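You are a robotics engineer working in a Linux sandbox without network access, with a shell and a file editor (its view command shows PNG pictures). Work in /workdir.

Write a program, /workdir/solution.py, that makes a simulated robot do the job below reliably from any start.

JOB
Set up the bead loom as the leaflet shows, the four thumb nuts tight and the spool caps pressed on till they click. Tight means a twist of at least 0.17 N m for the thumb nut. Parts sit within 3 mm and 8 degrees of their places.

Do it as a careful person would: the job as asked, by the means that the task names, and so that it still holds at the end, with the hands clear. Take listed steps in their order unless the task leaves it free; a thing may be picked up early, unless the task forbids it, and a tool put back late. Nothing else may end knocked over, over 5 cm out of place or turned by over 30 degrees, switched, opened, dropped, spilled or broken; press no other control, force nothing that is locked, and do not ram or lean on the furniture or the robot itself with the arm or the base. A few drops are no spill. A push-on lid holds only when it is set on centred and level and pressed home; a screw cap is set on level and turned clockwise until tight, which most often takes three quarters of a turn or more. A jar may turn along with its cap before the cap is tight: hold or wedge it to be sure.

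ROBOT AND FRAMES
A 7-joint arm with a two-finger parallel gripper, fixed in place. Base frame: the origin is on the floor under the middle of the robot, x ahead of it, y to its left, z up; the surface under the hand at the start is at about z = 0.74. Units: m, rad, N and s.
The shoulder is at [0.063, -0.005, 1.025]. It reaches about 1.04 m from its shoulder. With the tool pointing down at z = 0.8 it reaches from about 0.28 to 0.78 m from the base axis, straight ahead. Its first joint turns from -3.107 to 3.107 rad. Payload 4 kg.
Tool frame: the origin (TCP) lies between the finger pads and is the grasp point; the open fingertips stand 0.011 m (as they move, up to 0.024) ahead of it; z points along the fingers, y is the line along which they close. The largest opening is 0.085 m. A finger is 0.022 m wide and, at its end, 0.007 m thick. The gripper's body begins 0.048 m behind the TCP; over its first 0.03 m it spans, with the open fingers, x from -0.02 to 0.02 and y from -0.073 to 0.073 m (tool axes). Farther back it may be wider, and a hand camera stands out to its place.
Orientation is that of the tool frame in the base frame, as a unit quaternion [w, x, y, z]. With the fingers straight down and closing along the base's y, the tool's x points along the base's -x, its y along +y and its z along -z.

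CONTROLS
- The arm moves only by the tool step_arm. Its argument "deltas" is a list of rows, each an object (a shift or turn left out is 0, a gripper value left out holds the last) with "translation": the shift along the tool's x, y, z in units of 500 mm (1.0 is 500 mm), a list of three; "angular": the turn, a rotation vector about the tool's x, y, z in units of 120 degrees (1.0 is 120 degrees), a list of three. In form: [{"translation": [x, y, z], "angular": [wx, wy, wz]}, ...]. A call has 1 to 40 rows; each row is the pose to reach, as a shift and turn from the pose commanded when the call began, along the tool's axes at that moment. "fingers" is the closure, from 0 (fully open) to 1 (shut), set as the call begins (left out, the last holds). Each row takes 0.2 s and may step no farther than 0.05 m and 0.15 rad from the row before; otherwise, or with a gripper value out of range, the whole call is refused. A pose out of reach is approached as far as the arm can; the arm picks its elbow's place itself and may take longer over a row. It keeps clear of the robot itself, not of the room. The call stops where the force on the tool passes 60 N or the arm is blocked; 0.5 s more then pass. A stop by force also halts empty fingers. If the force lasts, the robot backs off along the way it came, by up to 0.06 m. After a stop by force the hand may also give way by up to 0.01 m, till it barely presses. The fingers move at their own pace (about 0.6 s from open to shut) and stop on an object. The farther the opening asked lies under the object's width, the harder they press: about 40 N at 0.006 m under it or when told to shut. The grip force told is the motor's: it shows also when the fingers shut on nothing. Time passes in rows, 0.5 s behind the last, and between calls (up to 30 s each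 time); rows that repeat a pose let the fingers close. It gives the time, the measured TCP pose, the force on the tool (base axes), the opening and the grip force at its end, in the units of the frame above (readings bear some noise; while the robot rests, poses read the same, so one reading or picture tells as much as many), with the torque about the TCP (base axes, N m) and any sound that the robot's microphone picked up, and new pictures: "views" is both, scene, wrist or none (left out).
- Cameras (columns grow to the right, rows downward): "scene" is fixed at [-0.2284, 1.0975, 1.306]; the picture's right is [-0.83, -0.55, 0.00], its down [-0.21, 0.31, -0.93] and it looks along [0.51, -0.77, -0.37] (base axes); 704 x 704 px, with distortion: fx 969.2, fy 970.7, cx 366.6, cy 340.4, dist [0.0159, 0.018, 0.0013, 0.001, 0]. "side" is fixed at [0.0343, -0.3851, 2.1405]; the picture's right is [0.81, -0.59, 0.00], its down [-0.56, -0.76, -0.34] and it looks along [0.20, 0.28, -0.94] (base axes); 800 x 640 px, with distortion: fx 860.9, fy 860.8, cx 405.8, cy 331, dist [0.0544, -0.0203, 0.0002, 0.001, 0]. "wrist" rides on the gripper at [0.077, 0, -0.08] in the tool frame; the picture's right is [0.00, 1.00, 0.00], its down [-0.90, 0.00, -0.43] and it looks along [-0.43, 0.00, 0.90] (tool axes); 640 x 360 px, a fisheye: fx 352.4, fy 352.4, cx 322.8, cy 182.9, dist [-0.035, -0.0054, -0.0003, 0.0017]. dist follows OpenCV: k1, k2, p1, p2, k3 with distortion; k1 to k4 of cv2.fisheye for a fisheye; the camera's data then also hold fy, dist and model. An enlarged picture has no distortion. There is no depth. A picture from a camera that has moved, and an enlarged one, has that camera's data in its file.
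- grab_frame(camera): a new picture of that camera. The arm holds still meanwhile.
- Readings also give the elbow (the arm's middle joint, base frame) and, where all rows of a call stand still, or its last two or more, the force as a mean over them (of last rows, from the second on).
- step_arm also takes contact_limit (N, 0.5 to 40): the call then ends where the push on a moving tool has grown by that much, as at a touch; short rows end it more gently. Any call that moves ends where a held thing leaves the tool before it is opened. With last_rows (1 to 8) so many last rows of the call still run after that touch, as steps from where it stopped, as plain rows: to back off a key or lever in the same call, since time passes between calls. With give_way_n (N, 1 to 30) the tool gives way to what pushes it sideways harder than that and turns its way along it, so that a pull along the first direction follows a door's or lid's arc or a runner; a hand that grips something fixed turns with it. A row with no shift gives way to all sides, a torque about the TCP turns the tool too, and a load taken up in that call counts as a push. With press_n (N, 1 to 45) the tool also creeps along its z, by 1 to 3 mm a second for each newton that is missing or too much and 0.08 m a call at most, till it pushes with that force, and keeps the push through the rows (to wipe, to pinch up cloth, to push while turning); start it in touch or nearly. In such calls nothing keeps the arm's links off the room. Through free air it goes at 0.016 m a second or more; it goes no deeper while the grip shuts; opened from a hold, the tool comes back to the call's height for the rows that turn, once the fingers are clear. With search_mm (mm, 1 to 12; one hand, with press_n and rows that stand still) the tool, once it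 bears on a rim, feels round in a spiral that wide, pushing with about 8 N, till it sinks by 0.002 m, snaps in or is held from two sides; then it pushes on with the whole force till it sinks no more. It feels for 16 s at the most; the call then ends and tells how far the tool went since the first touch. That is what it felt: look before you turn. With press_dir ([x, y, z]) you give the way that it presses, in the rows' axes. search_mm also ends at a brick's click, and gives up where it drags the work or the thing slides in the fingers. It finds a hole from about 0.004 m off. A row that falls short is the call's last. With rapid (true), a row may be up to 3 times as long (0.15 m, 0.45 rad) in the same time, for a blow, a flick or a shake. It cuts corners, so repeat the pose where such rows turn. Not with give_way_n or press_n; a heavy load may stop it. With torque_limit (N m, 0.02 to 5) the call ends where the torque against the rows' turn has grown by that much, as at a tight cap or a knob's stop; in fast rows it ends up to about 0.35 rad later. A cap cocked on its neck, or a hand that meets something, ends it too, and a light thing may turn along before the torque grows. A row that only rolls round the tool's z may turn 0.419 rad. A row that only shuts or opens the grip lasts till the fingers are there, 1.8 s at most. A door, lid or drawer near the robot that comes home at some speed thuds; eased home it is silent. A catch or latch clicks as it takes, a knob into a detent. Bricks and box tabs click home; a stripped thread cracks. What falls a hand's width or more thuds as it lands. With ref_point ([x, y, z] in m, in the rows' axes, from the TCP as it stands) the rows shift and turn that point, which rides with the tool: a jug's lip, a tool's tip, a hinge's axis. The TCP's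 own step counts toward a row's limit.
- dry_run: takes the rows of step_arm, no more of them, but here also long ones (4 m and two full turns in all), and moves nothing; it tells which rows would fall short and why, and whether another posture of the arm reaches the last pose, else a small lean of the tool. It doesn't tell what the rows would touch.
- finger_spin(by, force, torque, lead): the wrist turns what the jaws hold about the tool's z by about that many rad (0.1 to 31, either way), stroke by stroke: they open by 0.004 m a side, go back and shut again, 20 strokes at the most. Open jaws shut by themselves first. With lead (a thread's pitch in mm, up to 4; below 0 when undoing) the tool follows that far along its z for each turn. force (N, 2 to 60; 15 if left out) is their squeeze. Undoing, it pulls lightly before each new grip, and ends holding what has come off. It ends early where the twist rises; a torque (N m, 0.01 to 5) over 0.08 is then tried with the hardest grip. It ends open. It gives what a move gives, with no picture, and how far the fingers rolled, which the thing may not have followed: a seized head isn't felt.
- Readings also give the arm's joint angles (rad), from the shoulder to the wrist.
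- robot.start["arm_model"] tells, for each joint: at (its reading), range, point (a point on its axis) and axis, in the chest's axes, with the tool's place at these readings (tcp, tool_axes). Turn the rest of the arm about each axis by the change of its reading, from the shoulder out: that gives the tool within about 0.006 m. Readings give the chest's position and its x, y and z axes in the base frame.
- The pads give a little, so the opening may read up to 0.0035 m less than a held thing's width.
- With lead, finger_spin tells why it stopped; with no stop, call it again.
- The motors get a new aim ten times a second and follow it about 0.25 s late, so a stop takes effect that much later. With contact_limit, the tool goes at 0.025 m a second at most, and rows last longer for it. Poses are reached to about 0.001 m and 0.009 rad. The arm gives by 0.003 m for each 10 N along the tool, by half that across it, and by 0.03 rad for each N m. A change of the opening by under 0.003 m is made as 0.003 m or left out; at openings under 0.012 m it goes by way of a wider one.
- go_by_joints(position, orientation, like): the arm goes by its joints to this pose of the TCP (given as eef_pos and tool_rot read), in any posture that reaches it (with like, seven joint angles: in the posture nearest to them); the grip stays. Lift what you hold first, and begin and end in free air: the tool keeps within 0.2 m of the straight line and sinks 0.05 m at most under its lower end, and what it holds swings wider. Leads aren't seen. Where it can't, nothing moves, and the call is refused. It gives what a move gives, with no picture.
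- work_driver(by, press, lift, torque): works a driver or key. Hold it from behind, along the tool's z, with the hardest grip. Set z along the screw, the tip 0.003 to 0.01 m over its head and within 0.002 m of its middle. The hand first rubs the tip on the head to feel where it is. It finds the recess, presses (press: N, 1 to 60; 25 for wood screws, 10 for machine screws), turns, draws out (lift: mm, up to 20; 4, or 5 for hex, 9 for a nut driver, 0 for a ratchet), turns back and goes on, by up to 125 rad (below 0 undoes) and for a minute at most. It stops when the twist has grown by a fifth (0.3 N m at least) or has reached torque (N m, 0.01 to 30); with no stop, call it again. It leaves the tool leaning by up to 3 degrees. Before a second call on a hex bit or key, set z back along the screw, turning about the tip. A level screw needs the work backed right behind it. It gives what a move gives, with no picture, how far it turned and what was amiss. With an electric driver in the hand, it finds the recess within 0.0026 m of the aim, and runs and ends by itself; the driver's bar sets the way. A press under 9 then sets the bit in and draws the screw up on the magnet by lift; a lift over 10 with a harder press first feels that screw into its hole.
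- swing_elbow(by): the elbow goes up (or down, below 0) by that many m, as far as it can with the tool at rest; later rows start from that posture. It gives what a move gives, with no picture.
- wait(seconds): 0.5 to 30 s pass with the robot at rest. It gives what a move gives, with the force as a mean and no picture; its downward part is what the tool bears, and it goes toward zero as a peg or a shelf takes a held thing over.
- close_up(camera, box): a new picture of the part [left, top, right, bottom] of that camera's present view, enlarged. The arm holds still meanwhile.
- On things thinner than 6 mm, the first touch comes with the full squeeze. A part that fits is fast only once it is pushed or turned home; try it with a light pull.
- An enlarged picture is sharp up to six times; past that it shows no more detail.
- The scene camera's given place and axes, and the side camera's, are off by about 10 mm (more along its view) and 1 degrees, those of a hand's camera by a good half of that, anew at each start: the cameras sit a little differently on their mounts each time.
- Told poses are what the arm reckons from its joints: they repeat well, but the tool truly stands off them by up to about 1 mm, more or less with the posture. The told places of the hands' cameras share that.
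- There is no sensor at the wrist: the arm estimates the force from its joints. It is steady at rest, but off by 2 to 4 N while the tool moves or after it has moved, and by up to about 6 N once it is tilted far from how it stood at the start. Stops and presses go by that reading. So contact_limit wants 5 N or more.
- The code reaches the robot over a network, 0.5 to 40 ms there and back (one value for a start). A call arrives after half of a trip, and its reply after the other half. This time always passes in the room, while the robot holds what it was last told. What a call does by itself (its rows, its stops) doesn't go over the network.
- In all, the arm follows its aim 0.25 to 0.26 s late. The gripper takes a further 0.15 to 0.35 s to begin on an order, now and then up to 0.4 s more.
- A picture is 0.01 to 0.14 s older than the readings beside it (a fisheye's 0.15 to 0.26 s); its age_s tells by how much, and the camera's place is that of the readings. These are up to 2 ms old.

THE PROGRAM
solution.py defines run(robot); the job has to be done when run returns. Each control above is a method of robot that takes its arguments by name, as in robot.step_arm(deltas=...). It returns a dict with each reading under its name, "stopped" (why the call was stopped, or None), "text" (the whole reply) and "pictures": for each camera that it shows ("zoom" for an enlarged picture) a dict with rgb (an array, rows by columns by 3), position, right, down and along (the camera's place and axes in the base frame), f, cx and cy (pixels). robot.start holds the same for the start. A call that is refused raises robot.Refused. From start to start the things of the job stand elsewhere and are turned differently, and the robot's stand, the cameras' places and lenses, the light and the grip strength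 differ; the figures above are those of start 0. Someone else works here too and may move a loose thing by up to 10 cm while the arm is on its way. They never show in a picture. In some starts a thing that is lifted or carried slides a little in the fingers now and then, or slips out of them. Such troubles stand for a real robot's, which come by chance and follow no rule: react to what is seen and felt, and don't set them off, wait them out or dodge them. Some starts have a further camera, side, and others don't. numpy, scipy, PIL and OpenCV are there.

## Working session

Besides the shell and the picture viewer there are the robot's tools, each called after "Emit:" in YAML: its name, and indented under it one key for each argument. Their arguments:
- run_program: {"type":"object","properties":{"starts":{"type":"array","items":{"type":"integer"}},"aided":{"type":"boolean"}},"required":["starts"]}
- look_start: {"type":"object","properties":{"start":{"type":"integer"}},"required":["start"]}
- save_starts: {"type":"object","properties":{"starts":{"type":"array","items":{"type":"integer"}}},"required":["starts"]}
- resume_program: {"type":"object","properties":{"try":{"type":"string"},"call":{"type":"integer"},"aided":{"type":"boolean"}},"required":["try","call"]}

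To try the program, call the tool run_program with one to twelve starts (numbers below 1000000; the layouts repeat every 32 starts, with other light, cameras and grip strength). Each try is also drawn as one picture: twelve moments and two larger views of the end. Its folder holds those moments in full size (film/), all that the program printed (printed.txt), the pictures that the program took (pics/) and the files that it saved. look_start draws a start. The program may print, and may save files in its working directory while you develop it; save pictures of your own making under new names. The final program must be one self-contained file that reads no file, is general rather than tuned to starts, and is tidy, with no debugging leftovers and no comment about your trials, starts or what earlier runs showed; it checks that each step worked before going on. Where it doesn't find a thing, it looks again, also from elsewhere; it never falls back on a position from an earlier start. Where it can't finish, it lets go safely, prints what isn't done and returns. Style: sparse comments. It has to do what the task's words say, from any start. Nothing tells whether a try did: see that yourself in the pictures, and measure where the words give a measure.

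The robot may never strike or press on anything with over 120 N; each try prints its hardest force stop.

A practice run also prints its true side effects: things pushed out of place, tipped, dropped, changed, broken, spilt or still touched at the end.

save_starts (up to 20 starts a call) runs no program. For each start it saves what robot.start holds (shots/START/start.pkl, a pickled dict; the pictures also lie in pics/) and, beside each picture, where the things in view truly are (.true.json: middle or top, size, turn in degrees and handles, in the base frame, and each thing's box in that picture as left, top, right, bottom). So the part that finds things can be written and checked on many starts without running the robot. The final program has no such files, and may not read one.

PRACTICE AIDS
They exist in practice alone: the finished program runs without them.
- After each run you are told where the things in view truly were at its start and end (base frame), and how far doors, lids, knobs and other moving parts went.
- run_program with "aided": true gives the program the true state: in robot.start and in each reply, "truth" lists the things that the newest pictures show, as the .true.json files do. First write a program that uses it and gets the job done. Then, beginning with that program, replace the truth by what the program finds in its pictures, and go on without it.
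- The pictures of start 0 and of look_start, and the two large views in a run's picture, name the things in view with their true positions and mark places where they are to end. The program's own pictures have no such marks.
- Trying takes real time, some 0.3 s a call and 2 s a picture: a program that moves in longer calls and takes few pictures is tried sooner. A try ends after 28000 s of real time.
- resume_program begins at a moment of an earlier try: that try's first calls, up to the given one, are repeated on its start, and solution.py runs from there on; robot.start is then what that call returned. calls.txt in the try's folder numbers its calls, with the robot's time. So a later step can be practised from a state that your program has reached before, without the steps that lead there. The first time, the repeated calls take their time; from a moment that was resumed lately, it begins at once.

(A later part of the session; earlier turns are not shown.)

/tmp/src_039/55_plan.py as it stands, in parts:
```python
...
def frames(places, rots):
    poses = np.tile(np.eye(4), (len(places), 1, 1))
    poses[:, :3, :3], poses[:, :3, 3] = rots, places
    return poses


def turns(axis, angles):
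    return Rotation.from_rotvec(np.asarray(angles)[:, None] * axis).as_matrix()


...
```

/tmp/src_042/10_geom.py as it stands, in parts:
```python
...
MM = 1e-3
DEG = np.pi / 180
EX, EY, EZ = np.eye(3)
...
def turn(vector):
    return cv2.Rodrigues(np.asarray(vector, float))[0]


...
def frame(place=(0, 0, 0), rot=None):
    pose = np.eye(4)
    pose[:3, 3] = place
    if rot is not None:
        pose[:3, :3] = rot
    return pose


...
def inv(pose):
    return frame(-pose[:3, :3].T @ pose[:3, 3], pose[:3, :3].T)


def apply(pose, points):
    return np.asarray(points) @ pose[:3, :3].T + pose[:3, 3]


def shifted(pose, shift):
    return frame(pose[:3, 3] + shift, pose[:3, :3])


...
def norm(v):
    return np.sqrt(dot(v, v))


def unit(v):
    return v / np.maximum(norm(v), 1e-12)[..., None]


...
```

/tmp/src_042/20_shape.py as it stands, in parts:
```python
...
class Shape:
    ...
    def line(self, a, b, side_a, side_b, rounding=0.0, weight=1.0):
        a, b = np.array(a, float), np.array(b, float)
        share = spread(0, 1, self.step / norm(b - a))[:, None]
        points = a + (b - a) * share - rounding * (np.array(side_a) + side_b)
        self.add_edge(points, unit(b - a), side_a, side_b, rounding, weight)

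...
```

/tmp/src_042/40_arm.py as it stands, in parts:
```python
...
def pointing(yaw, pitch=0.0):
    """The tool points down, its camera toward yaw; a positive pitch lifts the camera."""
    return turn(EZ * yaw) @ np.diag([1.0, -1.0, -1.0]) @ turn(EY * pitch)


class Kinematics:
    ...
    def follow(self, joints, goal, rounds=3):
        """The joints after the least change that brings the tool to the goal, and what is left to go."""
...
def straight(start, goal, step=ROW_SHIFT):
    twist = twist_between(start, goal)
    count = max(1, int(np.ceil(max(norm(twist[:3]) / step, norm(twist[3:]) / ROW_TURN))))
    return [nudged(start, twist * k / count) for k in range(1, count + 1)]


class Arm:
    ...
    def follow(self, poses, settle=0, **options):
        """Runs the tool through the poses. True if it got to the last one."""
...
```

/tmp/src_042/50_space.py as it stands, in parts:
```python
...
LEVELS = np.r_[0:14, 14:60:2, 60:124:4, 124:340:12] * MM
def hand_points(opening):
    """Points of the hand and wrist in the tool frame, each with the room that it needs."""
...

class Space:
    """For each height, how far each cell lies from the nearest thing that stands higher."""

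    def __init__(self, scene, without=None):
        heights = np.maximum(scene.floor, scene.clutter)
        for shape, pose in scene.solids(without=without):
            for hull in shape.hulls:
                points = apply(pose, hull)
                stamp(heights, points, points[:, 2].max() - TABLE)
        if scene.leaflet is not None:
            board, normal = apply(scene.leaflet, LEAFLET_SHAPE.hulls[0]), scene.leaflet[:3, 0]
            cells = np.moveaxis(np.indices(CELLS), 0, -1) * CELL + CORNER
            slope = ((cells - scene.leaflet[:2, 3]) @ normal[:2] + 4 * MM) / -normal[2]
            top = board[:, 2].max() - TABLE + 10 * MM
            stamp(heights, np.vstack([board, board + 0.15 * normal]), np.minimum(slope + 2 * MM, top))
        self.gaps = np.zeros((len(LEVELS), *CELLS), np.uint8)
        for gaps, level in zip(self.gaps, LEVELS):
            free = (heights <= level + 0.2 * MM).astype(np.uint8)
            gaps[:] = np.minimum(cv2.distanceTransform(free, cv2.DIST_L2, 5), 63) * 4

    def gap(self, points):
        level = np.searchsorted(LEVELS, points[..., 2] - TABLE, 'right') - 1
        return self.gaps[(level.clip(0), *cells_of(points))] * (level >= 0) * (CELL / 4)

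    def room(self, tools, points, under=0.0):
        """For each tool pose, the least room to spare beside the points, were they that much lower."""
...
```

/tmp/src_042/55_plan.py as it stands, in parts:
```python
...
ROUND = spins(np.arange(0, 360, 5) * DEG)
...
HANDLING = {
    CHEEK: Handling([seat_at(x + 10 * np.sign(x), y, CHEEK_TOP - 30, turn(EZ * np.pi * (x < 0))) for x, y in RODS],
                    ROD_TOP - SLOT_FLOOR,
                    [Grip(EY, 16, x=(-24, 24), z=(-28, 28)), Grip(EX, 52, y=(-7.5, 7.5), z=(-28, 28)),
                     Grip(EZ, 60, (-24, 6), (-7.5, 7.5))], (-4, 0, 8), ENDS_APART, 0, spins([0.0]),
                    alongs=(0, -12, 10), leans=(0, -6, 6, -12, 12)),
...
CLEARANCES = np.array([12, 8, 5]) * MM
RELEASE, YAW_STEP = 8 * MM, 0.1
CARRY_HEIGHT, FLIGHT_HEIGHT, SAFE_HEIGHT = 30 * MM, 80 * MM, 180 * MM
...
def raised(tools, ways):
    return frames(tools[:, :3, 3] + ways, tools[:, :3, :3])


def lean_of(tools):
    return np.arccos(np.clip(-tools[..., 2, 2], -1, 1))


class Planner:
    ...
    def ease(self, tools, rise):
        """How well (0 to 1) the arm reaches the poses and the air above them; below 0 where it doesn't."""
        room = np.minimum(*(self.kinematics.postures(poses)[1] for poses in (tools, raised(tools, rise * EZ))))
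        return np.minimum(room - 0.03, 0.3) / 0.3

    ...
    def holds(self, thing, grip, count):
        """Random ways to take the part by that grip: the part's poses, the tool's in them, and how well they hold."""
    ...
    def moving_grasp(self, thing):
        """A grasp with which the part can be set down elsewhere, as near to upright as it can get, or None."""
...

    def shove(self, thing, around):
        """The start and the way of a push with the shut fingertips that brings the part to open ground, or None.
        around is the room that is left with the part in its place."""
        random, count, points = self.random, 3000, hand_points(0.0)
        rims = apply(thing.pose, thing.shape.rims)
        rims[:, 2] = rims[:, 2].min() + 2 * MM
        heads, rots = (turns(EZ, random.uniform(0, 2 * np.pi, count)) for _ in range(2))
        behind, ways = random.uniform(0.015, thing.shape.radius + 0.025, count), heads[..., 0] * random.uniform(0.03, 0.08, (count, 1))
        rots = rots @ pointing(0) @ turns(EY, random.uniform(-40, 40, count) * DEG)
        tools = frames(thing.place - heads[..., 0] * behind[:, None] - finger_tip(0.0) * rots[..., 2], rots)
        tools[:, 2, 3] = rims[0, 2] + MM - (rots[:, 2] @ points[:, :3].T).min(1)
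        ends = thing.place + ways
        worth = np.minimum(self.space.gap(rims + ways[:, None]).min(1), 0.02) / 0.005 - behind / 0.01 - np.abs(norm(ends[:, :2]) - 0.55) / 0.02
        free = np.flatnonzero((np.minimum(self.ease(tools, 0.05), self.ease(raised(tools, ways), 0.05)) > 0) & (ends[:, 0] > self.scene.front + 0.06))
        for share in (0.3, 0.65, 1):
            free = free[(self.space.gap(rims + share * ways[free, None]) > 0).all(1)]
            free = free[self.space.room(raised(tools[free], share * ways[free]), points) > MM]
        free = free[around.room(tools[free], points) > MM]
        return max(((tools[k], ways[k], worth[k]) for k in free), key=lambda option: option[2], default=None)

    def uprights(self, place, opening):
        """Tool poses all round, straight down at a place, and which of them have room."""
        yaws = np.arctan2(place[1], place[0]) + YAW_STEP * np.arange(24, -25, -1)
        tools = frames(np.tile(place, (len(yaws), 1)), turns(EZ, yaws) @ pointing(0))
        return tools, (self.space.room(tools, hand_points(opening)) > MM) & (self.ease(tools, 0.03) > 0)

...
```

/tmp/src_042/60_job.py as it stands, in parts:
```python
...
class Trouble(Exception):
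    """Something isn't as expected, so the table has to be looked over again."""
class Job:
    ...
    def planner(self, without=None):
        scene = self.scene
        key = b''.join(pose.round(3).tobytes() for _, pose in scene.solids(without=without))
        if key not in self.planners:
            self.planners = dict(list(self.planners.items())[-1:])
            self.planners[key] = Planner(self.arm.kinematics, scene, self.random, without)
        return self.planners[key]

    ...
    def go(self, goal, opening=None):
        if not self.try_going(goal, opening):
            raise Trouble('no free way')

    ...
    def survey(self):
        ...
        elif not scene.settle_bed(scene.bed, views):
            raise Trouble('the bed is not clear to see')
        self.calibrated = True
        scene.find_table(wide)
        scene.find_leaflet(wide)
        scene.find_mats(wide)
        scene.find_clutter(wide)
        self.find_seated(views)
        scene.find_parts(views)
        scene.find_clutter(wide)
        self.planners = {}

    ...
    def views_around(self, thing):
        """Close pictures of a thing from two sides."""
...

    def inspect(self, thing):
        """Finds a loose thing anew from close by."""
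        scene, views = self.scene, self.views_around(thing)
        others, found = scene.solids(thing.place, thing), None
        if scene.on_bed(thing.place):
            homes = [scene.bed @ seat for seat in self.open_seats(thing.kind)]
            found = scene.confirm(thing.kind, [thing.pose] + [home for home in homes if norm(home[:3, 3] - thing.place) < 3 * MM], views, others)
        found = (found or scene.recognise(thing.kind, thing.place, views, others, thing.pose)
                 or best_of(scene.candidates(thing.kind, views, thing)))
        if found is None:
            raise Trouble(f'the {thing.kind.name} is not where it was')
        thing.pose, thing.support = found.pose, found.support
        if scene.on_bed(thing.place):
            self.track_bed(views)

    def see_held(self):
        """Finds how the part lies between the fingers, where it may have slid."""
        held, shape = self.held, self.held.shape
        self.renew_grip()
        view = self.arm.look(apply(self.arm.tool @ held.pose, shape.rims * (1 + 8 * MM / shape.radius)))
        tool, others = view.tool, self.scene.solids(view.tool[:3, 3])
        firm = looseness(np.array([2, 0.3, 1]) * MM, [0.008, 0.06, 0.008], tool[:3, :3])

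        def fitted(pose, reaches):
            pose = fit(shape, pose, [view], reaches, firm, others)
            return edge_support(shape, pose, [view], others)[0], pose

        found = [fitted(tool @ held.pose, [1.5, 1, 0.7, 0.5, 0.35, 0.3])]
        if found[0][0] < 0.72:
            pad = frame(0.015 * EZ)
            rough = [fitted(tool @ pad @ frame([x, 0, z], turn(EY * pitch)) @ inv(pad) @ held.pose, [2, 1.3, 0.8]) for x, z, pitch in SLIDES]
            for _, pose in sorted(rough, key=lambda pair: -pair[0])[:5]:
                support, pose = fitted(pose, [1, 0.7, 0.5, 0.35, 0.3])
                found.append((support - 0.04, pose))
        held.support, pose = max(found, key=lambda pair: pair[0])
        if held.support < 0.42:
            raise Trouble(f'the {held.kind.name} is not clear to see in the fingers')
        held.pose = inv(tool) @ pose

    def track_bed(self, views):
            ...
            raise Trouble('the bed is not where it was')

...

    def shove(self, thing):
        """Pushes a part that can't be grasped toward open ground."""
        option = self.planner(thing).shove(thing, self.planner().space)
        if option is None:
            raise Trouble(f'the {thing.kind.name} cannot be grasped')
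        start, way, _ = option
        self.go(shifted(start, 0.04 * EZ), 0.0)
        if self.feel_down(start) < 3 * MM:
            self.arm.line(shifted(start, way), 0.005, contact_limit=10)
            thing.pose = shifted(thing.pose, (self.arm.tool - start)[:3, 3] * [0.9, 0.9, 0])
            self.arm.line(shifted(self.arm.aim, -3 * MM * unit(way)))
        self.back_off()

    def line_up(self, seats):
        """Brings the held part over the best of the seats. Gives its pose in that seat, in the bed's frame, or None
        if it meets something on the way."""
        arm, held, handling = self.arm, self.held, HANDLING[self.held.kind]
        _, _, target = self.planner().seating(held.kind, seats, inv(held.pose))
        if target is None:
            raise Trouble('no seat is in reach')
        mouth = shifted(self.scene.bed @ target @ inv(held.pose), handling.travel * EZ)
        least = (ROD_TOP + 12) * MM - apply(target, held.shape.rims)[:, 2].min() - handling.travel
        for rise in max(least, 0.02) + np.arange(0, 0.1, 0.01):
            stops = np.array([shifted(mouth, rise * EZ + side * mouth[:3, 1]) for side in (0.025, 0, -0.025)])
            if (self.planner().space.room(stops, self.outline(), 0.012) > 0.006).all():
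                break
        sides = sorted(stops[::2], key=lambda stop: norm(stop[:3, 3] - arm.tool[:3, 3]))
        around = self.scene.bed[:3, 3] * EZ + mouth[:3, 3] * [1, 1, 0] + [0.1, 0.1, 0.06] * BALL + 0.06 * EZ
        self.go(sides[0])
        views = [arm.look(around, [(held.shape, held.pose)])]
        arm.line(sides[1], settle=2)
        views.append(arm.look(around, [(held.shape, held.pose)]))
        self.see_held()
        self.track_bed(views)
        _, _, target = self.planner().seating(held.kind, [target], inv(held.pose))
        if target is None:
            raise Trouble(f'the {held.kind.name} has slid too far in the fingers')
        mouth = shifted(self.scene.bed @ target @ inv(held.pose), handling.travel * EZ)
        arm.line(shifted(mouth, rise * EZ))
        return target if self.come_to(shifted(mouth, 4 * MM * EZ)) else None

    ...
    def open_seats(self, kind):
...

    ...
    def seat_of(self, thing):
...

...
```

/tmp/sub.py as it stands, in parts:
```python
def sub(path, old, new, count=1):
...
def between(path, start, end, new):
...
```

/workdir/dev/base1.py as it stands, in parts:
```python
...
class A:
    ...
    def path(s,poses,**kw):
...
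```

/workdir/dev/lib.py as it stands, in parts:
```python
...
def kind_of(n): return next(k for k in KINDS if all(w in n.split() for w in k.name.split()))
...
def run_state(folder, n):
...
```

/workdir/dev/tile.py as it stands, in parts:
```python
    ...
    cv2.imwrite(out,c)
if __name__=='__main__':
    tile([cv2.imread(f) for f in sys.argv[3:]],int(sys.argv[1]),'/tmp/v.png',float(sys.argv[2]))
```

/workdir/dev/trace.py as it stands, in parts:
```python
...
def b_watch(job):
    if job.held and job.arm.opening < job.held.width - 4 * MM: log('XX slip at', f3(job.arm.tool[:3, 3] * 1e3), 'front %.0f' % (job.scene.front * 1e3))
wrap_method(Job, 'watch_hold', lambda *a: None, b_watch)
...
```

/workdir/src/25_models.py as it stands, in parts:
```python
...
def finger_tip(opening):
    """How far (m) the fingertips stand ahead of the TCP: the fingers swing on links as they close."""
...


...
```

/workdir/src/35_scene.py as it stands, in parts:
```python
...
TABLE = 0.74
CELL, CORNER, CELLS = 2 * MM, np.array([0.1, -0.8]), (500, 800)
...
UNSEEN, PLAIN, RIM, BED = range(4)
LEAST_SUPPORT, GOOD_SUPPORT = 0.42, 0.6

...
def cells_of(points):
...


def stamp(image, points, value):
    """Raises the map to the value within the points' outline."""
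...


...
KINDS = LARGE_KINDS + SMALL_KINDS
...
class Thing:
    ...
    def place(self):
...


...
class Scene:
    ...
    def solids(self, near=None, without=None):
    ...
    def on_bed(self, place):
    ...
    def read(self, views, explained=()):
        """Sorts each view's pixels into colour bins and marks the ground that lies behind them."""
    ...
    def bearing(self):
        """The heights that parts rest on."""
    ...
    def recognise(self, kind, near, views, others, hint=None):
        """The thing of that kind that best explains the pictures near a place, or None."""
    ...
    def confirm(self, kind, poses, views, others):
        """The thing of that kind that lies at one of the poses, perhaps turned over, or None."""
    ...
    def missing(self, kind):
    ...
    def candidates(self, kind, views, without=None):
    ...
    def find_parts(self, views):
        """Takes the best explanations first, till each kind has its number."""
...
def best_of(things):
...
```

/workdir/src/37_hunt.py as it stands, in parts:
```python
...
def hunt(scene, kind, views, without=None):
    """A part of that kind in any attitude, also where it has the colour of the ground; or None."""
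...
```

```bash
cd /workdir; python3 - <<'E'
exec(open('/workdir/dev/sub.py').read())
J='src/60_job.py'
between(J,'    def inspect(self, thing):','    def see_held(self):','''    def sightings(self, thing, views):
        """Ever more thorough tries to find a thing anew. Each gives what it found, or None."""
        scene, kind, others = self.scene, thing.kind, self.scene.solids(thing.place, thing)
        homes = [home for seat in self.open_seats(kind) for home in [scene.bed @ seat] if norm(home[:3, 3] - thing.place) < 8 * MM]
        if homes:
            yield scene.confirm(kind, [thing.pose] + homes, views, others)
        yield scene.recognise(kind, thing.place, views, others, thing.pose)
        yield scene.confirm(kind, [thing.pose], views, others)
        yield best_of(scene.candidates(kind, views, thing))
        yield hunt(scene, kind, views, thing)

    def inspect(self, thing):
        """Finds a loose thing anew from close by."""
        views, best = self.views_around(thing), None
        for found in filter(None, self.sightings(thing, views)):
            best = max(best or found, found, key=lambda one: one.merit)
            if best.support > GOOD_SUPPORT or self.seat_of(best) is not None:
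                break
        if best is None:
            raise Trouble(f'the {thing.kind.name} is not where it was')
        thing.pose, thing.support = best.pose, best.support
        if self.scene.on_bed(thing.place):
            self.track_bed(views)

''')
sub(J,"        scene.find_parts(views)\n","        scene.find_parts(views)\n        hunt_parts(scene, views)\n")
open('src/37_hunt.py','a').write('''

def hunt_parts(scene, views):
    """Hunts for the parts that were found without much support, and for those that are missing."""
    for k, thing in enumerate(scene.loose):
        rival = thing.support < FAIR_SUPPORT and hunt(scene, thing.kind, views, thing)
        if rival and rival.support > thing.support + 0.08:
            scene.loose[k] = rival
    for kind in KINDS:
        while scene.missing(kind) and (thing := hunt(scene, kind, views)):
            scene.loose.append(thing)
''')
sub('src/35_scene.py','LEAST_SUPPORT, GOOD_SUPPORT = 0.42, 0.6','LEAST_SUPPORT, FAIR_SUPPORT, GOOD_SUPPORT = 0.42, 0.5, 0.6')
E
cat dev/sub.py; tail -30 runs/043_start53/log.txt | cut -c1-150
```

```text
def sub(path, old, new, count=1):
    path = '/workdir/' + path
    s = open(path).read(); assert old in s, (path, old); open(path, 'w').write(s.replace(old, new, count))
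def between(path, start, end, new):
    path = '/workdir/' + path
    s = open(path).read(); a = s.index(start); b = s.index(end, a) if end else len(s); open(path, 'w').write(s[:a] + new + s[b:])
1535 2080 bed (0.2 -0.6 -0.0)(0.0 0.0 -0.1) sup 0.83
1535 2080 inspect thumb nut (459.4 -34.5 771.7) tilt 1 moved (0.3 -0.4 0.7) sup 0.81 SEAT (30.7 -38.5 -67.5) False
1535 2080 XX shove Trouble('the thumb nut cannot be grasped')
1597 2142 bed (-0.1 -0.2 0.2)(0.0 -0.0 -0.0) sup 0.76
1597 2142 unconfirmed thumb nut 0.14
1597 2142 unconfirmed thumb nut 0.13
1597 2142 survey n 8 fix (-3.4 -0.7 3.3)(0.3 -0.3 0.4) bed (541.4 -55.6 740.2)
1602 2164 confirm thumb nut sup 0.80 col 0.85
1602 2164 bed (-0.3 -0.5 -0.4)(0.0 -0.0 0.0) sup 0.75
1602 2164 inspect thumb nut (458.9 -34.4 771.0) tilt 1 moved (-0.1 -0.3 -0.2) sup 0.80 SEAT (30.8 -38.4 -67.8) False
1602 2164 XX shove Trouble('the thumb nut cannot be grasped')
1662 2224 bed (-0.1 0.1 -0.0)(0.1 -0.0 -0.0) sup 0.74
1662 2224 unconfirmed thumb nut 0.15
1662 2224 unconfirmed thumb nut 0.13
1662 2224 survey n 8 fix (-3.4 -0.7 3.3)(0.3 -0.3 0.4) bed (541.3 -55.7 740.4)
1667 2246 confirm thumb nut sup 0.78 col 0.13
1667 2246 bed (-0.1 0.0 -0.1)(-0.0 0.0 0.0) sup 0.89
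1667 2246 inspect thumb nut (459.1 -34.1 771.9) tilt 1 moved (0.1 -0.0 0.8) sup 0.78 SEAT (30.8 -38.5 -67.5) False
1667 2246 XX shove Trouble('the thumb nut cannot be grasped')
1673 2257 unwind (1.1 0.5 -0.0 1.0 0.0 1.6 1.6)
1731 2312 bed (0.0 0.0 -0.0)(0.1 -0.0 0.0) sup 0.78
1731 2312 unconfirmed thumb nut 0.15
1731 2312 unconfirmed thumb nut 0.14
1731 2312 survey n 8 fix (-3.4 -0.7 3.3)(0.3 -0.3 0.4) bed (541.3 -55.7 740.1)
1735 2333 confirm thumb nut sup 0.78 col 0.32
1735 2333 bed (0.3 -0.3 -0.1)(-0.0 -0.0 -0.1) sup 0.79
1735 2333 inspect thumb nut (459.3 -34.4 771.4) tilt 1 moved (0.0 -0.3 0.1) sup 0.78 SEAT (30.6 -38.8 -67.6) False
1735 2333 XX shove Trouble('the thumb nut cannot be grasped')
1738 2338 rss 379
1738 2338 cpu 546
```

```bash
cd /workdir; python3 - <<'E'
exec(open('/workdir/dev/sub.py').read())
S='src/50_space.py'
between(S,'class Space:','        if scene.leaflet is not None:','''class Space:
    """For each height, how far each cell lies from the nearest thing that stands higher. In a hollow space the
    room under raised things counts as free."""

    def __init__(self, scene, without=None, hollow=False):
        heights = np.maximum(scene.floor, scene.clutter)
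        roofs, sinks = np.zeros(CELLS, np.float32), np.full(CELLS, -1, np.float32)
        for shape, pose in scene.solids(without=without):
            for hull in shape.hulls:
                points = apply(pose, hull) - TABLE * EZ
                aloft = hollow and points[:, 2].min() > 45 * MM
                stamp(roofs if aloft else heights, points, points[:, 2].max())
                if aloft:
                    stamp(sinks, points, 9 * MM - points[:, 2].min())
''')
sub(S,'''            free = (heights <= level + 0.2 * MM).astype(np.uint8)
            gaps[:] = np.minimum(cv2.distanceTransform(free, cv2.DIST_L2, 5), 63) * 4
''','''            free = (heights <= level + 0.2 * MM) & ((roofs <= level) | (level < -sinks))
            gaps[:] = np.minimum(cv2.distanceTransform(np.uint8(free), cv2.DIST_L2, 5), 63) * 4
''')
P='src/55_plan.py'
between(P,'    def shove(self, thing, around):','    def uprights(self','''    def touches(self, thing, count):
        """Random moves with the shut fingertips that push a part from beside it or drag it by its top: their starts,
        their ways, and the steps that end the touch."""
        random, low = self.random, apply(thing.pose, thing.shape.rims)[:, 2].min()
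        column = thing.place + np.arange(0, 0.07, MM)[:, None] * EZ
        top = column[thing.shape.holds(apply(inv(thing.pose), column), MM), 2].max(initial=thing.place[2])
        heads, rots = (turns(EZ, random.uniform(0, 2 * np.pi, count)) for _ in range(2))
        heads, drags = heads[..., 0], random.random((count, 1)) < 0.4
        rots = rots @ pointing(0) @ turns(EY, random.uniform(-45, 62, count) * DEG)
        behind = thing.place * [1, 1, 0] + (low + 3 * MM) * EZ - heads * random.uniform(0.012, thing.shape.radius + 0.025, (count, 1))
        toes = finger_tip(0.0) * rots[..., 2] - 11 * MM * np.clip(8 * rots[:, 2:, 0], -1, 1) * rots[..., 0]
        starts = frames(np.where(drags, [*thing.place[:2], top - 3 * MM], behind) - toes, rots)
        ways = heads * (random.uniform(0.015, 0.07, (count, 1)) + norm((starts[:, :3, 3] + toes - thing.place)[:, None, :2]) / 2)
        return starts, ways, np.where(drags, 7 * MM * EZ, -3 * MM * heads)

    def shove(self, thing):
        """The touch that best brings the part to open ground, or None. The hand comes and goes along its own axis."""
        scene, points, rims = self.scene, hand_points(0.0), apply(thing.pose, thing.shape.rims[:60])
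        rims[:, 2] = np.maximum(rims[:, 2], rims[:, 2].min() + 3 * MM)
        around, alone = Space(scene, hollow=True), Space(scene, thing, hollow=True)
        starts, ways, offs = self.touches(thing, 12000)
        axes, ends = starts[:, :3, 2], thing.place + ways
        free = np.flatnonzero(ends[:, 0] > min(scene.front + 0.08, thing.place[0]))
        checks = [(around, offs - back * axes) for back in (0, 0.02, 0.04)] + [(alone, share * ways) for share in (0, 0.25, 0.5, 0.75, 1)]
        checks += [(alone, share * ways + offs - back * axes) for share in (0.5, 1) for back in (0.02, 0.04)]
        checks += [(self.space, share * ways - SHOVE_REACH * axes) for share in (0, 0.5, 1)]
        for space, shifts in checks:
            free = free[space.room(raised(starts[free], shifts[free]), points) > 0.5 * MM]
        for shifts in (0 * ways, ways, -SHOVE_REACH * axes):
            free = free[self.ease(raised(starts[free], shifts[free]), 0.05) > 0]
        starts, ways, offs, ends = starts[free], ways[free], offs[free], ends[free]
        blocked = np.mean([alone.gap(rims + share * ways[:, None]) == 0 for share in (0.2, 0.4, 0.6, 0.8, 1)], (0, 2))
        worth = np.minimum(self.space.gap(rims + ways[:, None]), 0.02).mean(1) / 0.005 + np.minimum(self.space.gap(ends + 0.04 * EZ), 0.05) / 0.015
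        worth -= 60 * blocked + np.abs(norm(ends[:, :2]) - 0.55) / 0.03 + (lean_of(starts) / (45 * DEG)) ** 2 + (offs[:, 2] > 0)
        worth += np.minimum(ends[:, 0] - scene.front, 0.15) / 0.03 + 2 * self.random.random(len(worth))
        return max(zip(starts, ways, offs, worth), key=lambda option: option[3], default=None)

''')
sub(P,"RELEASE, YAW_STEP = 8 * MM, 0.1","RELEASE, YAW_STEP, SHOVE_REACH = 8 * MM, 0.1, 70 * MM")
J='src/60_job.py'
between(J,'    def shove(self, thing):','    def line_up(self','''    def shove(self, thing):
        """Pushes or drags a part that can't be grasped toward open ground."""
        arm, option = self.arm, self.planner(thing).shove(thing)
        if option is None:
            raise Trouble(f'the {thing.kind.name} cannot be reached')
        start, way, off, _ = option
        back = -SHOVE_REACH * start[:3, 2]
        self.go(shifted(start, off + back), 0.0)
        if arm.line(shifted(start, off), 0.005, contact_limit=10):
            arm.follow([start] + straight(start, shifted(start, way), 0.005), contact_limit=25 if off[2] else 10)
            thing.pose = shifted(thing.pose, (arm.tool - start)[:3, 3] * [0.8, 0.8, 0])
            arm.line(shifted(arm.aim, off))
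        arm.line(shifted(arm.aim, back), 0.015)

''')
E
cat > /tmp/s.py <<'E'
exec(open('/workdir/dev/lib.py').read())
import time, collections
rng=np.random.default_rng(int(sys.argv[1])); N=int(sys.argv[2])
folders=[f for f in sorted(os.listdir('/workdir/runs')) if f[:3]=='042']
def states(f): return sorted(int(os.path.basename(p)[5:9]) for p in glob.glob(f'/workdir/runs/{f}/state*.pkl'))
def settle(S,t):
    b=S.bearing(); r=apply(t.pose,t.shape.rims); h=b[cells_of(t.place)]
    t.pose=shifted(t.pose,(TABLE+h-r[:,2].min())*EZ)
def clash(S,t):
    pts=apply(t.pose,np.vstack([t.shape.patches[:,:3],t.shape.rims]))
    return any(sh.holds(apply(inv(p),pts),-.4*MM).any() for sh,p in S.solids(without=t))
def graspable(arm,S,t):
    return Planner(arm.kinematics,S,rng,t).moving_grasp(t) is not None
res=collections.Counter()
for it in range(N):
    f=folders[rng.integers(len(folders))]; st=states(f); arm,S=run_state(f,st[rng.integers(len(st))])
    kind=next((k for k in HANDLING if sum(e[0] is k for e in S.fitted)<k.count),None)
    ts=[t for t in S.loose if t.kind is kind and not S.on_bed(t.place)]
    if not ts: continue
    t=ts[0]
    for _ in range(300):
        p=apply(S.bed,np.array([rng.choice([-1,1])*rng.uniform(60,195),rng.uniform(-100,100),0])*MM)
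        t.pose=frame(p,turn(EZ*rng.uniform(0,6.3))@kind.attitudes[rng.integers(min(len(kind.attitudes),4))]); settle(S,t)
        if not clash(S,t): break
    at=apply(inv(S.bed),t.place)*1e3; n=0; out='ok'; hist=[]; t0=time.time()
    while not graspable(arm,S,t):
        o=Planner(arm.kinematics,S,rng,t).shove(t)
        if o is None: out='NONE'; break
        n+=1
        if n>6: out='LOOP'; break
        start,way,off,w=o; drag=off[2]>0; hist.append('%s%.0f/%.0f'%('d' if drag else 'p',lean_of(start)/DEG,norm(way)*1e3))
        L=norm(way)
        if not drag:
            pts=hand_points(0.)[:,:3]; k=0
            while k*MM<L and not t.shape.holds(apply(inv(t.pose)@shifted(start,unit(way)*k*MM),pts),MM).any(): k+=1
            L-=k*MM
        for _ in range(int(L/MM/2)):
            old=t.pose; t.pose=shifted(old,2*MM*unit(way))
            if clash(S,t): t.pose=old; break
        old=t.pose; settle(S,t)
        if clash(S,t): t.pose=old
    res[out,n]+=1
    if n or out!='ok': print(f[-2:],kind.name,at.round(),'r %.2f'%norm(t.place[:2]),out,hist,'%.0fs'%(time.time()-t0),flush=True)
print(res)
E
(timeout 550 python3 /tmp/s.py 1 90 > /tmp/s1.txt 2>&1 &); timeout 550 python3 /tmp/s.py 2 90 > /tmp/s2.txt 2>&1; sleep 10; cat /tmp/s1.txt /tmp/s2.txt
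```

```text
50 thumb nut [190.  23.   7.] r 0.71 NONE [] 2s
52 black spool [166.  18.  36.] r 0.65 ok ['d4/39'] 5s
50 bridge [187.  12.   9.] r 0.71 NONE [] 2s
48 spool cap [-115.   86.    7.] r 0.43 NONE [] 3s
51 thumb nut [-105.   -1.   35.] r 0.56 NONE [] 3s
50 thumb nut [191.  90.   7.] r 0.67 ok ['d60/52'] 3s
52 thumb nut [104. -16.  35.] r 0.56 NONE [] 3s
51 spool cap [180. -22.   6.] r 0.28 NONE [] 2s
52 roller [-66. -97.  10.] r 0.54 ok ['p2/94', 'p9/96'] 7s
41 spool cap [183. -27.   5.] r 0.55 ok ['d60/23'] 5s
50 thumb nut [188.  55.   7.] r 0.71 NONE [] 3s
Counter({('ok', 0): 67, ('NONE', 0): 7, ('ok', 1): 3, ('ok', 2): 1})
51 roller [149.  12.  34.] r 0.31 NONE [] 2s
41 thumb nut [-182.   31.   10.] r 0.56 ok ['d4/36'] 5s
49 thumb nut [-117.   19.   35.] r 0.57 NONE [] 2s
49 thumb nut [-102.   23.   31.] r 0.51 ok ['d47/62'] 4s
41 bridge [192. -12.   8.] r 0.47 ok ['d1/51', 'd6/41'] 6s
48 spool cap [-95.  85.   7.] r 0.39 ok ['d6/58'] 5s
52 thumb nut [130. -19.  35.] r 0.59 NONE [] 3s
48 bridge [-187.   72.    8.] r 0.43 ok ['d8/61'] 4s
43 spool cap [-132.   69.   31.] r 0.66 NONE [] 3s
51 bridge [192.  49.   5.] r 0.29 ok ['d11/31'] 4s
51 black spool [-118.   25.   39.] r 0.58 NONE [] 2s
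48 spool cap [134. -88.   8.] r 0.59 NONE [] 3s
49 roller [-127.   99.   10.] r 0.62 ok ['d11/68', 'd2/53', 'p12/82'] 6s
52 teal tin [117. -17.  42.] r 0.57 NONE [] 2s
Counter({('ok', 0): 67, ('NONE', 0): 7, ('ok', 1): 5, ('ok', 2): 1, ('ok', 3): 1})
```

```bash
cd /workdir; cat > /tmp/s2.py <<'E'
exec(open('/tmp/s.py').read().split('res=collections')[0].replace('int(sys.argv[1])','0').replace('int(sys.argv[2])','0'))
def case(s,name,at):
    f=f'042_start{s}'; kind=kind_of(name)
    for n in states(f):
        arm,S=run_state(f,n)
        k=next((k for k in HANDLING if sum(e[0] is k for e in S.fitted)<k.count),None)
        ts=[t for t in S.loose if t.kind is kind and not S.on_bed(t.place)]
        if k is kind and ts: break
    t=ts[0]
    for _ in range(100):
        t.pose=frame(apply(S.bed,np.array([*at,0])*MM),turn(EZ*rng.uniform(0,6.3))@kind.attitudes[0]); settle(S,t)
        if not clash(S,t): break
    return arm,S,t
CASES=[(50,'thumb nut',(190,23)),(50,'bridge',(187,12)),(48,'spool cap',(-115,86)),(51,'thumb nut',(-105,-1)),(52,'thumb nut',(104,-16)),(51,'spool cap',(180,-22)),(51,'roller',(149,12)),(49,'thumb nut',(-117,19)),(52,'thumb nut',(130,-19)),(43,'spool cap',(-132,69)),(51,'black spool',(-118,25)),(48,'spool cap',(134,-88)),(52,'teal tin',(117,-17))]
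if __name__=='__main__':
  for c in CASES:
    arm,S,t=case(*c); pl=Planner(arm.kinematics,S,rng,t); out=[]
    f0=Space.room; e0=Planner.ease
    Space.room=lambda s,tools,*a: (out.append(len(tools)),f0(s,tools,*a))[1]
    Planner.ease=lambda s,tools,*a: (out.append(-len(tools)),e0(s,tools,*a))[1]
    o=pl.shove(t); Space.room=f0; Planner.ease=e0
    print(c,(t.place*1e3).round(),'front %.0f'%(S.front*1e3),o is not None,out)
E
python3 /tmp/s2.py
```

```text
(50, 'thumb nut', (190, 23)) [709. -12. 748.] front 290 False [12000, 16, 16, 16, 1, 0, 0, 0, 0, 0, 0, 0, 0, 0, 0, 0, 0, 0]
(50, 'bridge', (187, 12)) [706. -23. 746.] front 290 False [12000, 19, 19, 19, 6, 0, 0, 0, 0, 0, 0, 0, 0, 0, 0, 0, 0, 0]
(48, 'spool cap', (-115, 86)) [ 410. -145.  747.] front 190 False [12000, 837, 835, 835, 655, 314, 60, 10, 4, 4, 4, 4, 4, 4, 4, -4, 0, 0]
(51, 'thumb nut', (-105, -1)) [556.  66. 771.] front 240 True [12000, 276, 263, 263, 204, 84, 45, 27, 18, 18, 18, 18, 18, 18, 18, -18, -14, -10]
(52, 'thumb nut', (104, -16)) [558.  76. 771.] front 240 True [12000, 323, 308, 305, 237, 109, 46, 28, 17, 17, 17, 17, 17, 17, 17, -17, -12, -9]
(51, 'spool cap', (180, -22)) [275.  15. 747.] front 240 False [6011, 868, 865, 865, 691, 318, 62, 2, 0, 0, 0, 0, 0, 0, 0, 0, 0, 0]
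(51, 'roller', (149, 12)) [313. -10. 774.] front 240 True [6034, 2629, 2622, 2622, 2061, 1331, 806, 465, 263, 262, 262, 260, 260, 260, 260, -260, -111, -111]
(49, 'thumb nut', (-117, 19)) [548. 145. 771.] front 240 False [12000, 64, 62, 62, 42, 9, 0, 0, 0, 0, 0, 0, 0, 0, 0, 0, 0, 0]
(52, 'thumb nut', (130, -19)) [583.  68. 771.] front 240 False [12000, 39, 39, 38, 25, 2, 0, 0, 0, 0, 0, 0, 0, 0, 0, 0, 0, 0]
(43, 'spool cap', (-132, 69)) [640. 160. 770.] front 290 False [12000, 342, 339, 338, 275, 64, 5, 0, 0, 0, 0, 0, 0, 0, 0, 0, 0, 0]
(51, 'black spool', (-118, 25)) [575.  44. 779.] front 240 False [12000, 54, 53, 53, 44, 9, 0, 0, 0, 0, 0, 0, 0, 0, 0, 0, 0, 0]
(48, 'spool cap', (134, -88)) [583. 105. 747.] front 190 False [12000, 69, 67, 67, 12, 6, 2, 2, 2, 2, 2, 2, 2, 2, 2, -2, 0, 0]
(52, 'teal tin', (117, -17)) [568.  76. 774.] front 240 False [12000, 63, 62, 61, 46, 5, 0, 0, 0, 0, 0, 0, 0, 0, 0, 0, 0, 0]
```

```bash
cd /workdir; cat > /tmp/s3.py <<'E'
__name__='x'
exec(open('/tmp/s2.py').read())
ims=[]
for c in [CASES[0],CASES[11],CASES[2]]:
    arm,S,t=case(*c); sp=Space(S)
    h=(sp.gaps==0).sum(0); h=LEVELS[np.minimum(h,len(LEVELS)-1)]
    im=cv2.applyColorMap(np.uint8(np.clip(h/.15,0,1)*255),cv2.COLORMAP_TURBO); r,cc=cells_of(t.place); cv2.circle(im,(int(cc),int(r)),10,(255,255,255),1)
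    ims.append(im[:420,230:570][::-1,::-1])
cv2.imwrite('/tmp/v.png',np.hstack(ims))
E
python3 /tmp/s3.py
```

```text
(no output)
```

View /tmp/v.png

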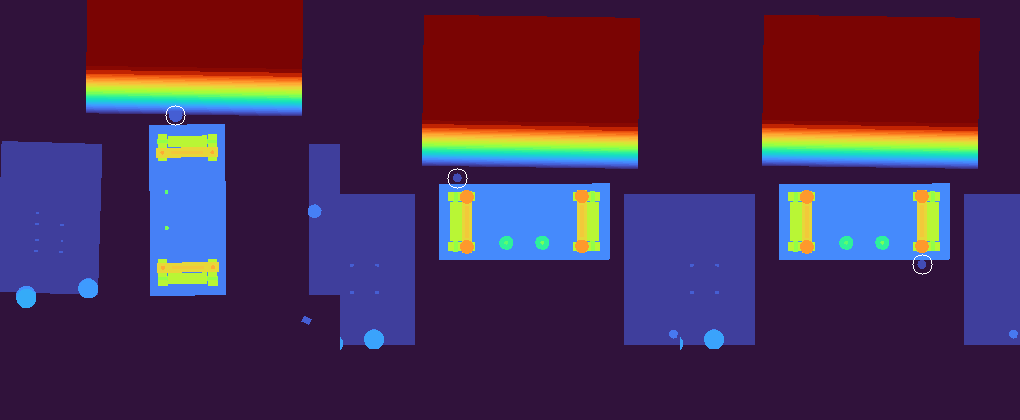

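```bash
cd /workdir; python3 - <<'E'
exec(open('/workdir/dev/sub.py').read())
P='src/55_plan.py'
between(P,'    def touches(self, thing, count):','    def uprights(self','''    def touches(self, thing, count):
        """Random starts for pushing a part from beside it with the shut fingertips, or for dragging it by its top,
        and for each the step that ends the touch."""
        random, low = self.random, apply(thing.pose, thing.shape.rims)[:, 2].min()
        column = thing.place + np.arange(0, 0.07, MM)[:, None] * EZ
        top = column[thing.shape.holds(apply(inv(thing.pose), column), MM), 2].max(initial=thing.place[2])
        sides, rots = (turns(EZ, random.uniform(0, 2 * np.pi, count)) for _ in range(2))
        sides, drags = sides[..., 0], random.random((count, 1)) < 0.4
        rots = rots @ pointing(0) @ turns(EY, random.uniform(-45, 65, count) * DEG) @ turns(EX, random.normal(0, 5 * DEG, count))
        beside = sides * random.uniform(0.008, thing.shape.radius + 0.02, (count, 1)) + (low + random.uniform(3, 8, (count, 1)) * MM) * EZ
        upon = sides * random.uniform(0, 4 * MM, (count, 1)) + (top - 3 * MM) * EZ
        toes = finger_tip(0.0) * rots[..., 2] - 11 * MM * np.clip(8 * rots[:, 2:, 0], -1, 1) * rots[..., 0]
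        starts = frames(thing.place * [1, 1, 0] + np.where(drags, upon, beside) - toes, rots)
        return starts, np.where(drags, 6 * MM * EZ, 2 * MM * sides)

    def shove(self, thing):
        """The start, way and last step of the touch that best brings the part to open ground, or None.
        The hand comes and goes along its own axis."""
        scene, random, points = self.scene, self.random, hand_points(0.0)
        around, alone = Space(scene, hollow=True), Space(scene, thing, hollow=True)

        def passing(free, near, shifts, offs):
            """Those of the starts from which, after the shift, the hand can draw back."""
            for space, back in ((near, 0), (near, 0.3), (near, 0.6), (self.space, 1)):
                tools = raised(starts[free], (shifts + offs - back * SHOVE_REACH * starts[:, :3, 2])[free])
                free = free[(space.room(tools, points) > 0.5 * MM) & (self.ease(tools, 0.05 * back) > 0)]
            return free

        starts, offs = self.touches(thing, 40000)
        some = passing(np.arange(len(starts)), around, 0, offs)
        some = random.choice(some, 8000) if len(some) else some
        starts, offs = starts[some], offs[some]
        drags = offs[:, 2] > 0
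        heads = np.where(drags, random.uniform(0, 2 * np.pi, len(some)), np.arctan2(-offs[:, 1], -offs[:, 0]) + random.normal(0, 0.25, len(some)))
        ways = np.c_[np.cos(heads), np.sin(heads), 0 * heads] * random.uniform(0.01, 0.09, (len(some), 1))
        moves = ways - 6 * MM * unit(ways) * ~drags[:, None]
        free = np.flatnonzero(thing.place[0] + moves[:, 0] > min(scene.front + 0.08, thing.place[0]))
        for share in (1, 0, 0.25, 0.5, 0.75):
            free = free[alone.room(raised(starts[free], share * ways[free]), points) > 0.5 * MM]
        free = passing(passing(free, alone, ways, offs), alone, ways / 2, offs)
        worth = self.relief(thing, moves[free], alone) - (lean_of(starts[free]) / (45 * DEG)) ** 2 - drags[free]
        return max(zip(starts[free], ways[free], offs[free], worth + 2 * random.random(len(free))), key=lambda option: option[3], default=None)

    def relief(self, thing, moves, alone):
        """How much better off the part would be after each of the moves."""
        rims, ends = apply(thing.pose, thing.shape.rims[:60]), thing.place + moves
        rims[:, 2] = np.maximum(rims[:, 2], rims[:, 2].min() + 3 * MM)
        blocked = np.mean([alone.gap(rims + share * moves[:, None]) == 0 for share in (0.2, 0.4, 0.6, 0.8, 1)], (0, 2))
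        room = np.minimum(self.space.gap(rims + moves[:, None]), 0.02).mean(1) + np.minimum(self.space.gap(ends + 0.04 * EZ), 0.05) / 3
        reach = np.minimum(ends[:, 0] - self.scene.front, 0.15) - np.abs(norm(ends[:, :2]) - 0.55)
        return room / 0.005 + reach / 0.03 + norm(moves) / 0.05 - 60 * blocked

''')
E
sed -i 's/^    return any(sh.holds/    if apply(inv(S.leaflet),pts)[:,0].max()>-MM and abs(apply(inv(S.leaflet),t.place)[1])<.22: return True\n    return any(sh.holds/' /tmp/s.py
(timeout 550 python3 /tmp/s.py 1 110 > /tmp/s1.txt 2>&1 &); timeout 550 python3 /tmp/s.py 2 110 > /tmp/s2.txt 2>&1; sleep 10; cat /tmp/s1.txt /tmp/s2.txt
```

```text
43 roller [-146.   95.   10.] r 0.68 ok ['d14/86'] 5s
47 roller [-126.   -8.   34.] r 0.58 ok ['d4/86', 'p6/84', 'p4/81'] 14s
52 black spool [129. -23.  36.] r 0.59 NONE ['p46/11', 'p38/11', 'p54/11', 'p49/11'] 19s
47 thumb nut [-101.    3.   31.] r 0.55 ok ['d41/79'] 6s
48 thumb nut [-149.  -92.    8.] r 0.63 ok ['d9/87'] 5s
52 black spool [132. -18.  39.] r 0.59 NONE ['p46/11', 'p48/13', 'p45/11', 'p49/11', 'p49/14'] 23s
47 thumb nut [-96. -18.  31.] r 0.57 ok ['d31/88'] 6s
41 thumb nut [79. 96. 11.] r 0.42 ok ['p10/81'] 7s
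43 bridge [195. -23.   4.] r 0.54 LOOP ['d1/57', 'd4/43', 'd5/37', 'p9/38', 'p21/16', 'p8/19'] 34s
51 roller [149.  12.  34.] r 0.32 LOOP ['p11/42', 'p18/59', 'p8/45', 'p13/47', 'p14/44', 'p44/49'] 22s
51 bridge [179.  33.   8.] r 0.30 ok ['d12/36'] 4s
50 spool cap [171. -88.   7.] r 0.63 ok ['d14/86'] 7s
43 thumb nut [-110.   -3.   31.] r 0.55 ok ['d50/52'] 6s
43 thumb nut [-111.   16.   31.] r 0.55 ok ['d49/69'] 5s
52 thumb nut [-141.  -92.   11.] r 0.38 ok ['d19/84'] 6s
50 thumb nut [107. -14.  31.] r 0.57 ok ['d50/85'] 5s
41 roller [132.  92.   9.] r 0.44 ok ['p4/57', 'd3/82', 'p17/72', 'd6/89', 'p3/87'] 21s
Counter({('ok', 0): 81, ('ok', 1): 6, ('LOOP', 7): 1, ('ok', 5): 1})
```

```bash
cd /workdir; cat /tmp/s1.txt | tail -1; cat > /tmp/s4.py <<'E'
__name__='x'
exec(open('/tmp/s2.py').read())
ims=[]
def pic(S,t,o):
    sp=Space(S); h=(sp.gaps==0).sum(0); h=LEVELS[np.minimum(h,len(LEVELS)-1)]
    im=cv2.applyColorMap(np.uint8(np.clip(h/.15,0,1)*255),cv2.COLORMAP_TURBO)
    if o:
        a=apply(o[0],[0,0,finger_tip(0.)]); p,q=[tuple(int(v) for v in cells_of(x)[::-1]) for x in (a,a+o[1])]
        cv2.arrowedLine(im,p,q,(255,255,255) if o[2][2]>0 else (0,0,255),1)
    r,c=cells_of(t0); return np.ascontiguousarray(np.pad(im,((90,90),(90,90),(0,0)))[r:r+180,c:c+180][::-1,::-1])
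rows=[]
for c in [(43,'bridge',(195,-23)),(51,'roller',(149,12)),(41,'roller',(132,92))]:
    arm,S,t=case(*c); t0=t.place.copy(); ims=[]
    for n in range(6):
        if graspable(arm,S,t): ims.append(pic(S,t,None)); break
        tt=time.time(); o=Planner(arm.kinematics,S,rng,t).shove(t); ims.append(pic(S,t,o)); start,way,off,w=o; L=norm(way)
        if off[2]==0:
            pts=hand_points(0.)[:,:3]; k=0
            while k*MM<L and not t.shape.holds(apply(inv(t.pose)@shifted(start,unit(way)*k*MM),pts),MM).any(): k+=1
            L-=k*MM
        for _ in range(int(L/MM/2)):
            old=t.pose; t.pose=shifted(old,2*MM*unit(way))
            if clash(S,t): t.pose=old; break
        old=t.pose; settle(S,t)
        if clash(S,t): t.pose=old
    print(c,time.time()-tt)
    rows.append(np.hstack(ims+[np.zeros_like(ims[0])]*(6-len(ims))))
cv2.imwrite('/tmp/v.png',np.vstack(rows))
E
python3 /tmp/s4.py
```

```text
43 bridge [195. -23.   4.] r 0.54 LOOP ['d1/57', 'd4/43', 'd5/37', 'p9/38', 'p21/16', 'p8/19'] 34s
(43, 'bridge', (195, -23)) 4.94730019569397
(51, 'roller', (149, 12)) 7.027008295059204
(41, 'roller', (132, 92)) 5.855738162994385
```

View /tmp/v.png

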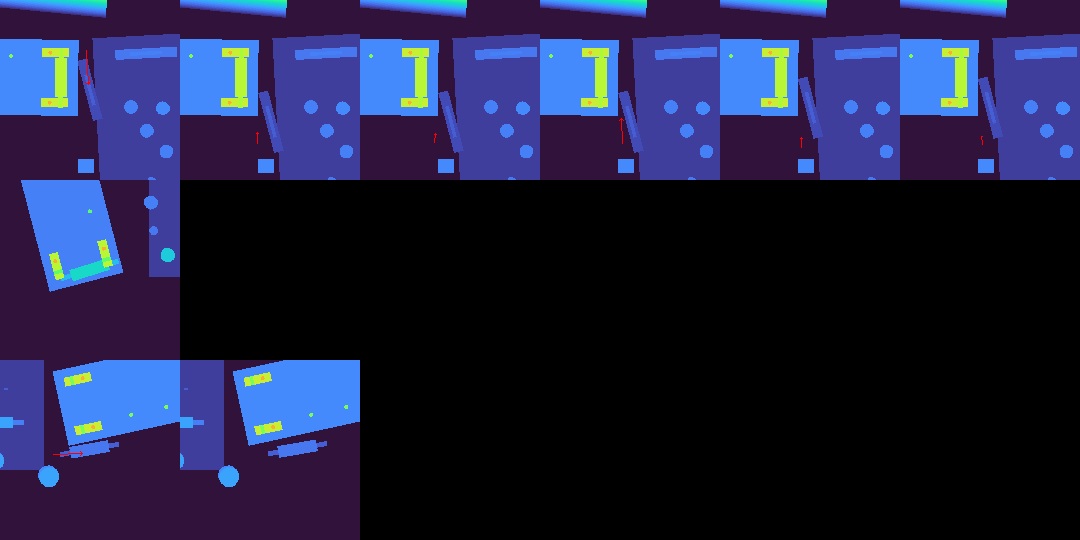

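```bash
cd /workdir; python3 - <<'E'
exec(open('/workdir/dev/sub.py').read())
P='src/55_plan.py'
between(P,'        random, low = self.random, apply(thing.pose, thing.shape.rims)[:, 2].min()\n        column','        toes = ','''        random, rims = self.random, apply(thing.pose, thing.shape.rims) - thing.place * [1, 1, 0]
        column = thing.place + np.arange(0, 0.07, MM)[:, None] * EZ
        top = column[thing.shape.holds(apply(inv(thing.pose), column), MM), 2].max(initial=thing.place[2])
        extents = np.where(np.abs(ROUND[:, :3, 1] @ rims.T) < 7 * MM, ROUND[:, :3, 0] @ rims.T, 0).max(1, keepdims=True)
        which, drags = random.integers(len(ROUND), size=count), random.random((count, 1)) < 0.4
        sides, rots = ROUND[which, :3, 0], turns(EZ, random.uniform(0, 2 * np.pi, count)) @ pointing(0)
        rots = rots @ turns(EY, random.uniform(-45, 65, count) * DEG) @ turns(EX, random.normal(0, 5 * DEG, count))
        beside = sides * (extents[which] + random.uniform(2, 16, (count, 1)) * MM) + (rims[:, 2].min() + random.uniform(3, 8, (count, 1)) * MM) * EZ
        upon = sides * random.uniform(0, 4 * MM, (count, 1)) + (top - 3 * MM) * EZ
''')
sub(P,"random.uniform(0.01, 0.09, (len(some), 1))","random.uniform(0.015, 0.09, (len(some), 1))")
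sub(P,"self.touches(thing, 40000)","self.touches(thing, 30000)")
sub(P,"random.choice(some, 8000)","random.choice(some, 5000)")
E
sed -i 's/^    return any(sh.holds/    if (pts[:,2]-TABLE<S.floor[cells_of(pts)]-MM).any(): return True\n    return any(sh.holds/' /tmp/s.py
(timeout 560 python3 /tmp/s.py 3 120 > /tmp/s1.txt 2>&1 &); timeout 560 python3 /tmp/s.py 4 120 > /tmp/s2.txt 2>&1; sleep 10; cat /tmp/s1.txt /tmp/s2.txt
```

```text
50 thumb nut [165.   6.  34.] r 0.70 ok ['d10/81', 'd5/89', 'd4/87', 'd16/85', 'd14/80'] 22s
52 bridge [114.  89.   8.] r 0.55 ok ['d7/89'] 5s
48 bridge [ 62. -95.   8.] r 0.62 ok ['d26/63', 'd11/86', 'd1/84', 'd3/90'] 14s
51 bridge [122.  93.   8.] r 0.44 ok ['p5/75'] 5s
43 bridge [110.  93.   8.] r 0.67 ok ['d6/89'] 4s
47 roller [-189.   -8.   10.] r 0.59 LOOP ['p32/25', 'p15/20', 'p18/19', 'p8/23', 'd21/15', 'p4/23'] 24s
47 roller [-75. -89.  10.] r 0.67 ok ['d11/89'] 4s
52 spool cap [-121.   86.    7.] r 0.50 ok ['d48/89'] 6s
51 thumb nut [188.  53.  11.] r 0.32 ok ['p13/62'] 6s
49 thumb nut [ 73. -88.  11.] r 0.42 ok ['d9/89'] 7s
52 thumb nut [ 86. -56.  31.] r 0.53 ok ['p35/80'] 5s
47 thumb nut [-99.   4.  31.] r 0.54 ok ['d34/77'] 5s
43 bridge [182.  16.   7.] r 0.53 LOOP ['d1/59', 'p12/20', 'p6/16', 'p5/18', 'p23/18', 'p27/27'] 27s
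43 spool cap [-151.  -83.    7.] r 0.52 ok ['d7/35'] 4s
43 bridge [184.  61.   8.] r 0.58 LOOP ['d9/89', 'd3/68', 'd10/40', 'd3/31', 'd3/69', 'd2/40'] 30s
52 roller [157.  28.  34.] r 0.61 ok ['d2/90'] 4s
50 thumb nut [105. -16.  31.] r 0.57 ok ['d51/78'] 4s
48 roller [-144.   90.   10.] r 0.40 ok ['d24/74'] 4s
47 thumb nut [-122.  -18.   31.] r 0.60 NONE ['p55/20'] 6s
47 thumb nut [-157.   20.   35.] r 0.55 ok ['d3/73'] 5s
51 thumb nut [143.  89.  11.] r 0.43 ok ['d22/84'] 7s
47 spool cap [-179.   37.    7.] r 0.56 ok ['d12/21'] 5s
50 roller [110.  74.  34.] r 0.55 ok ['p9/89', 'p11/86', 'p9/87'] 10s
51 thumb nut [186. -86.  11.] r 0.35 ok ['d21/90'] 6s
52 bridge [99. 87.  8.] r 0.55 ok ['p9/80', 'd2/89'] 9s
52 roller [-182.  -51.   10.] r 0.39 ok ['d10/84', 'd8/82'] 7s
52 thumb nut [155.  -2.  31.] r 0.61 NONE ['p11/15'] 7s
52 thumb nut [111. -20.  35.] r 0.58 NONE ['p35/19', 'p41/16', 'p53/16', 'p49/16'] 15s
48 roller [-184.   21.   10.] r 0.56 LOOP ['p35/26', 'd16/26', 'd9/30', 'd15/23', 'd1/21', 'd5/25'] 25s
52 spool cap [101.  32.  30.] r 0.55 ok ['d50/30', 'd43/26'] 9s
51 thumb nut [-182.   87.    7.] r 0.60 ok ['d8/84'] 5s
48 roller [-97.  90.  10.] r 0.42 ok ['p11/42'] 4s
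52 thumb nut [150.  24.  31.] r 0.62 NONE [] 3s
Counter({('ok', 0): 90, ('ok', 1): 8, ('ok', 2): 3, ('NONE', 1): 2, ('ok', 3): 1, ('NONE', 4): 1, ('LOOP', 7): 1, ('NONE', 0): 1})
```

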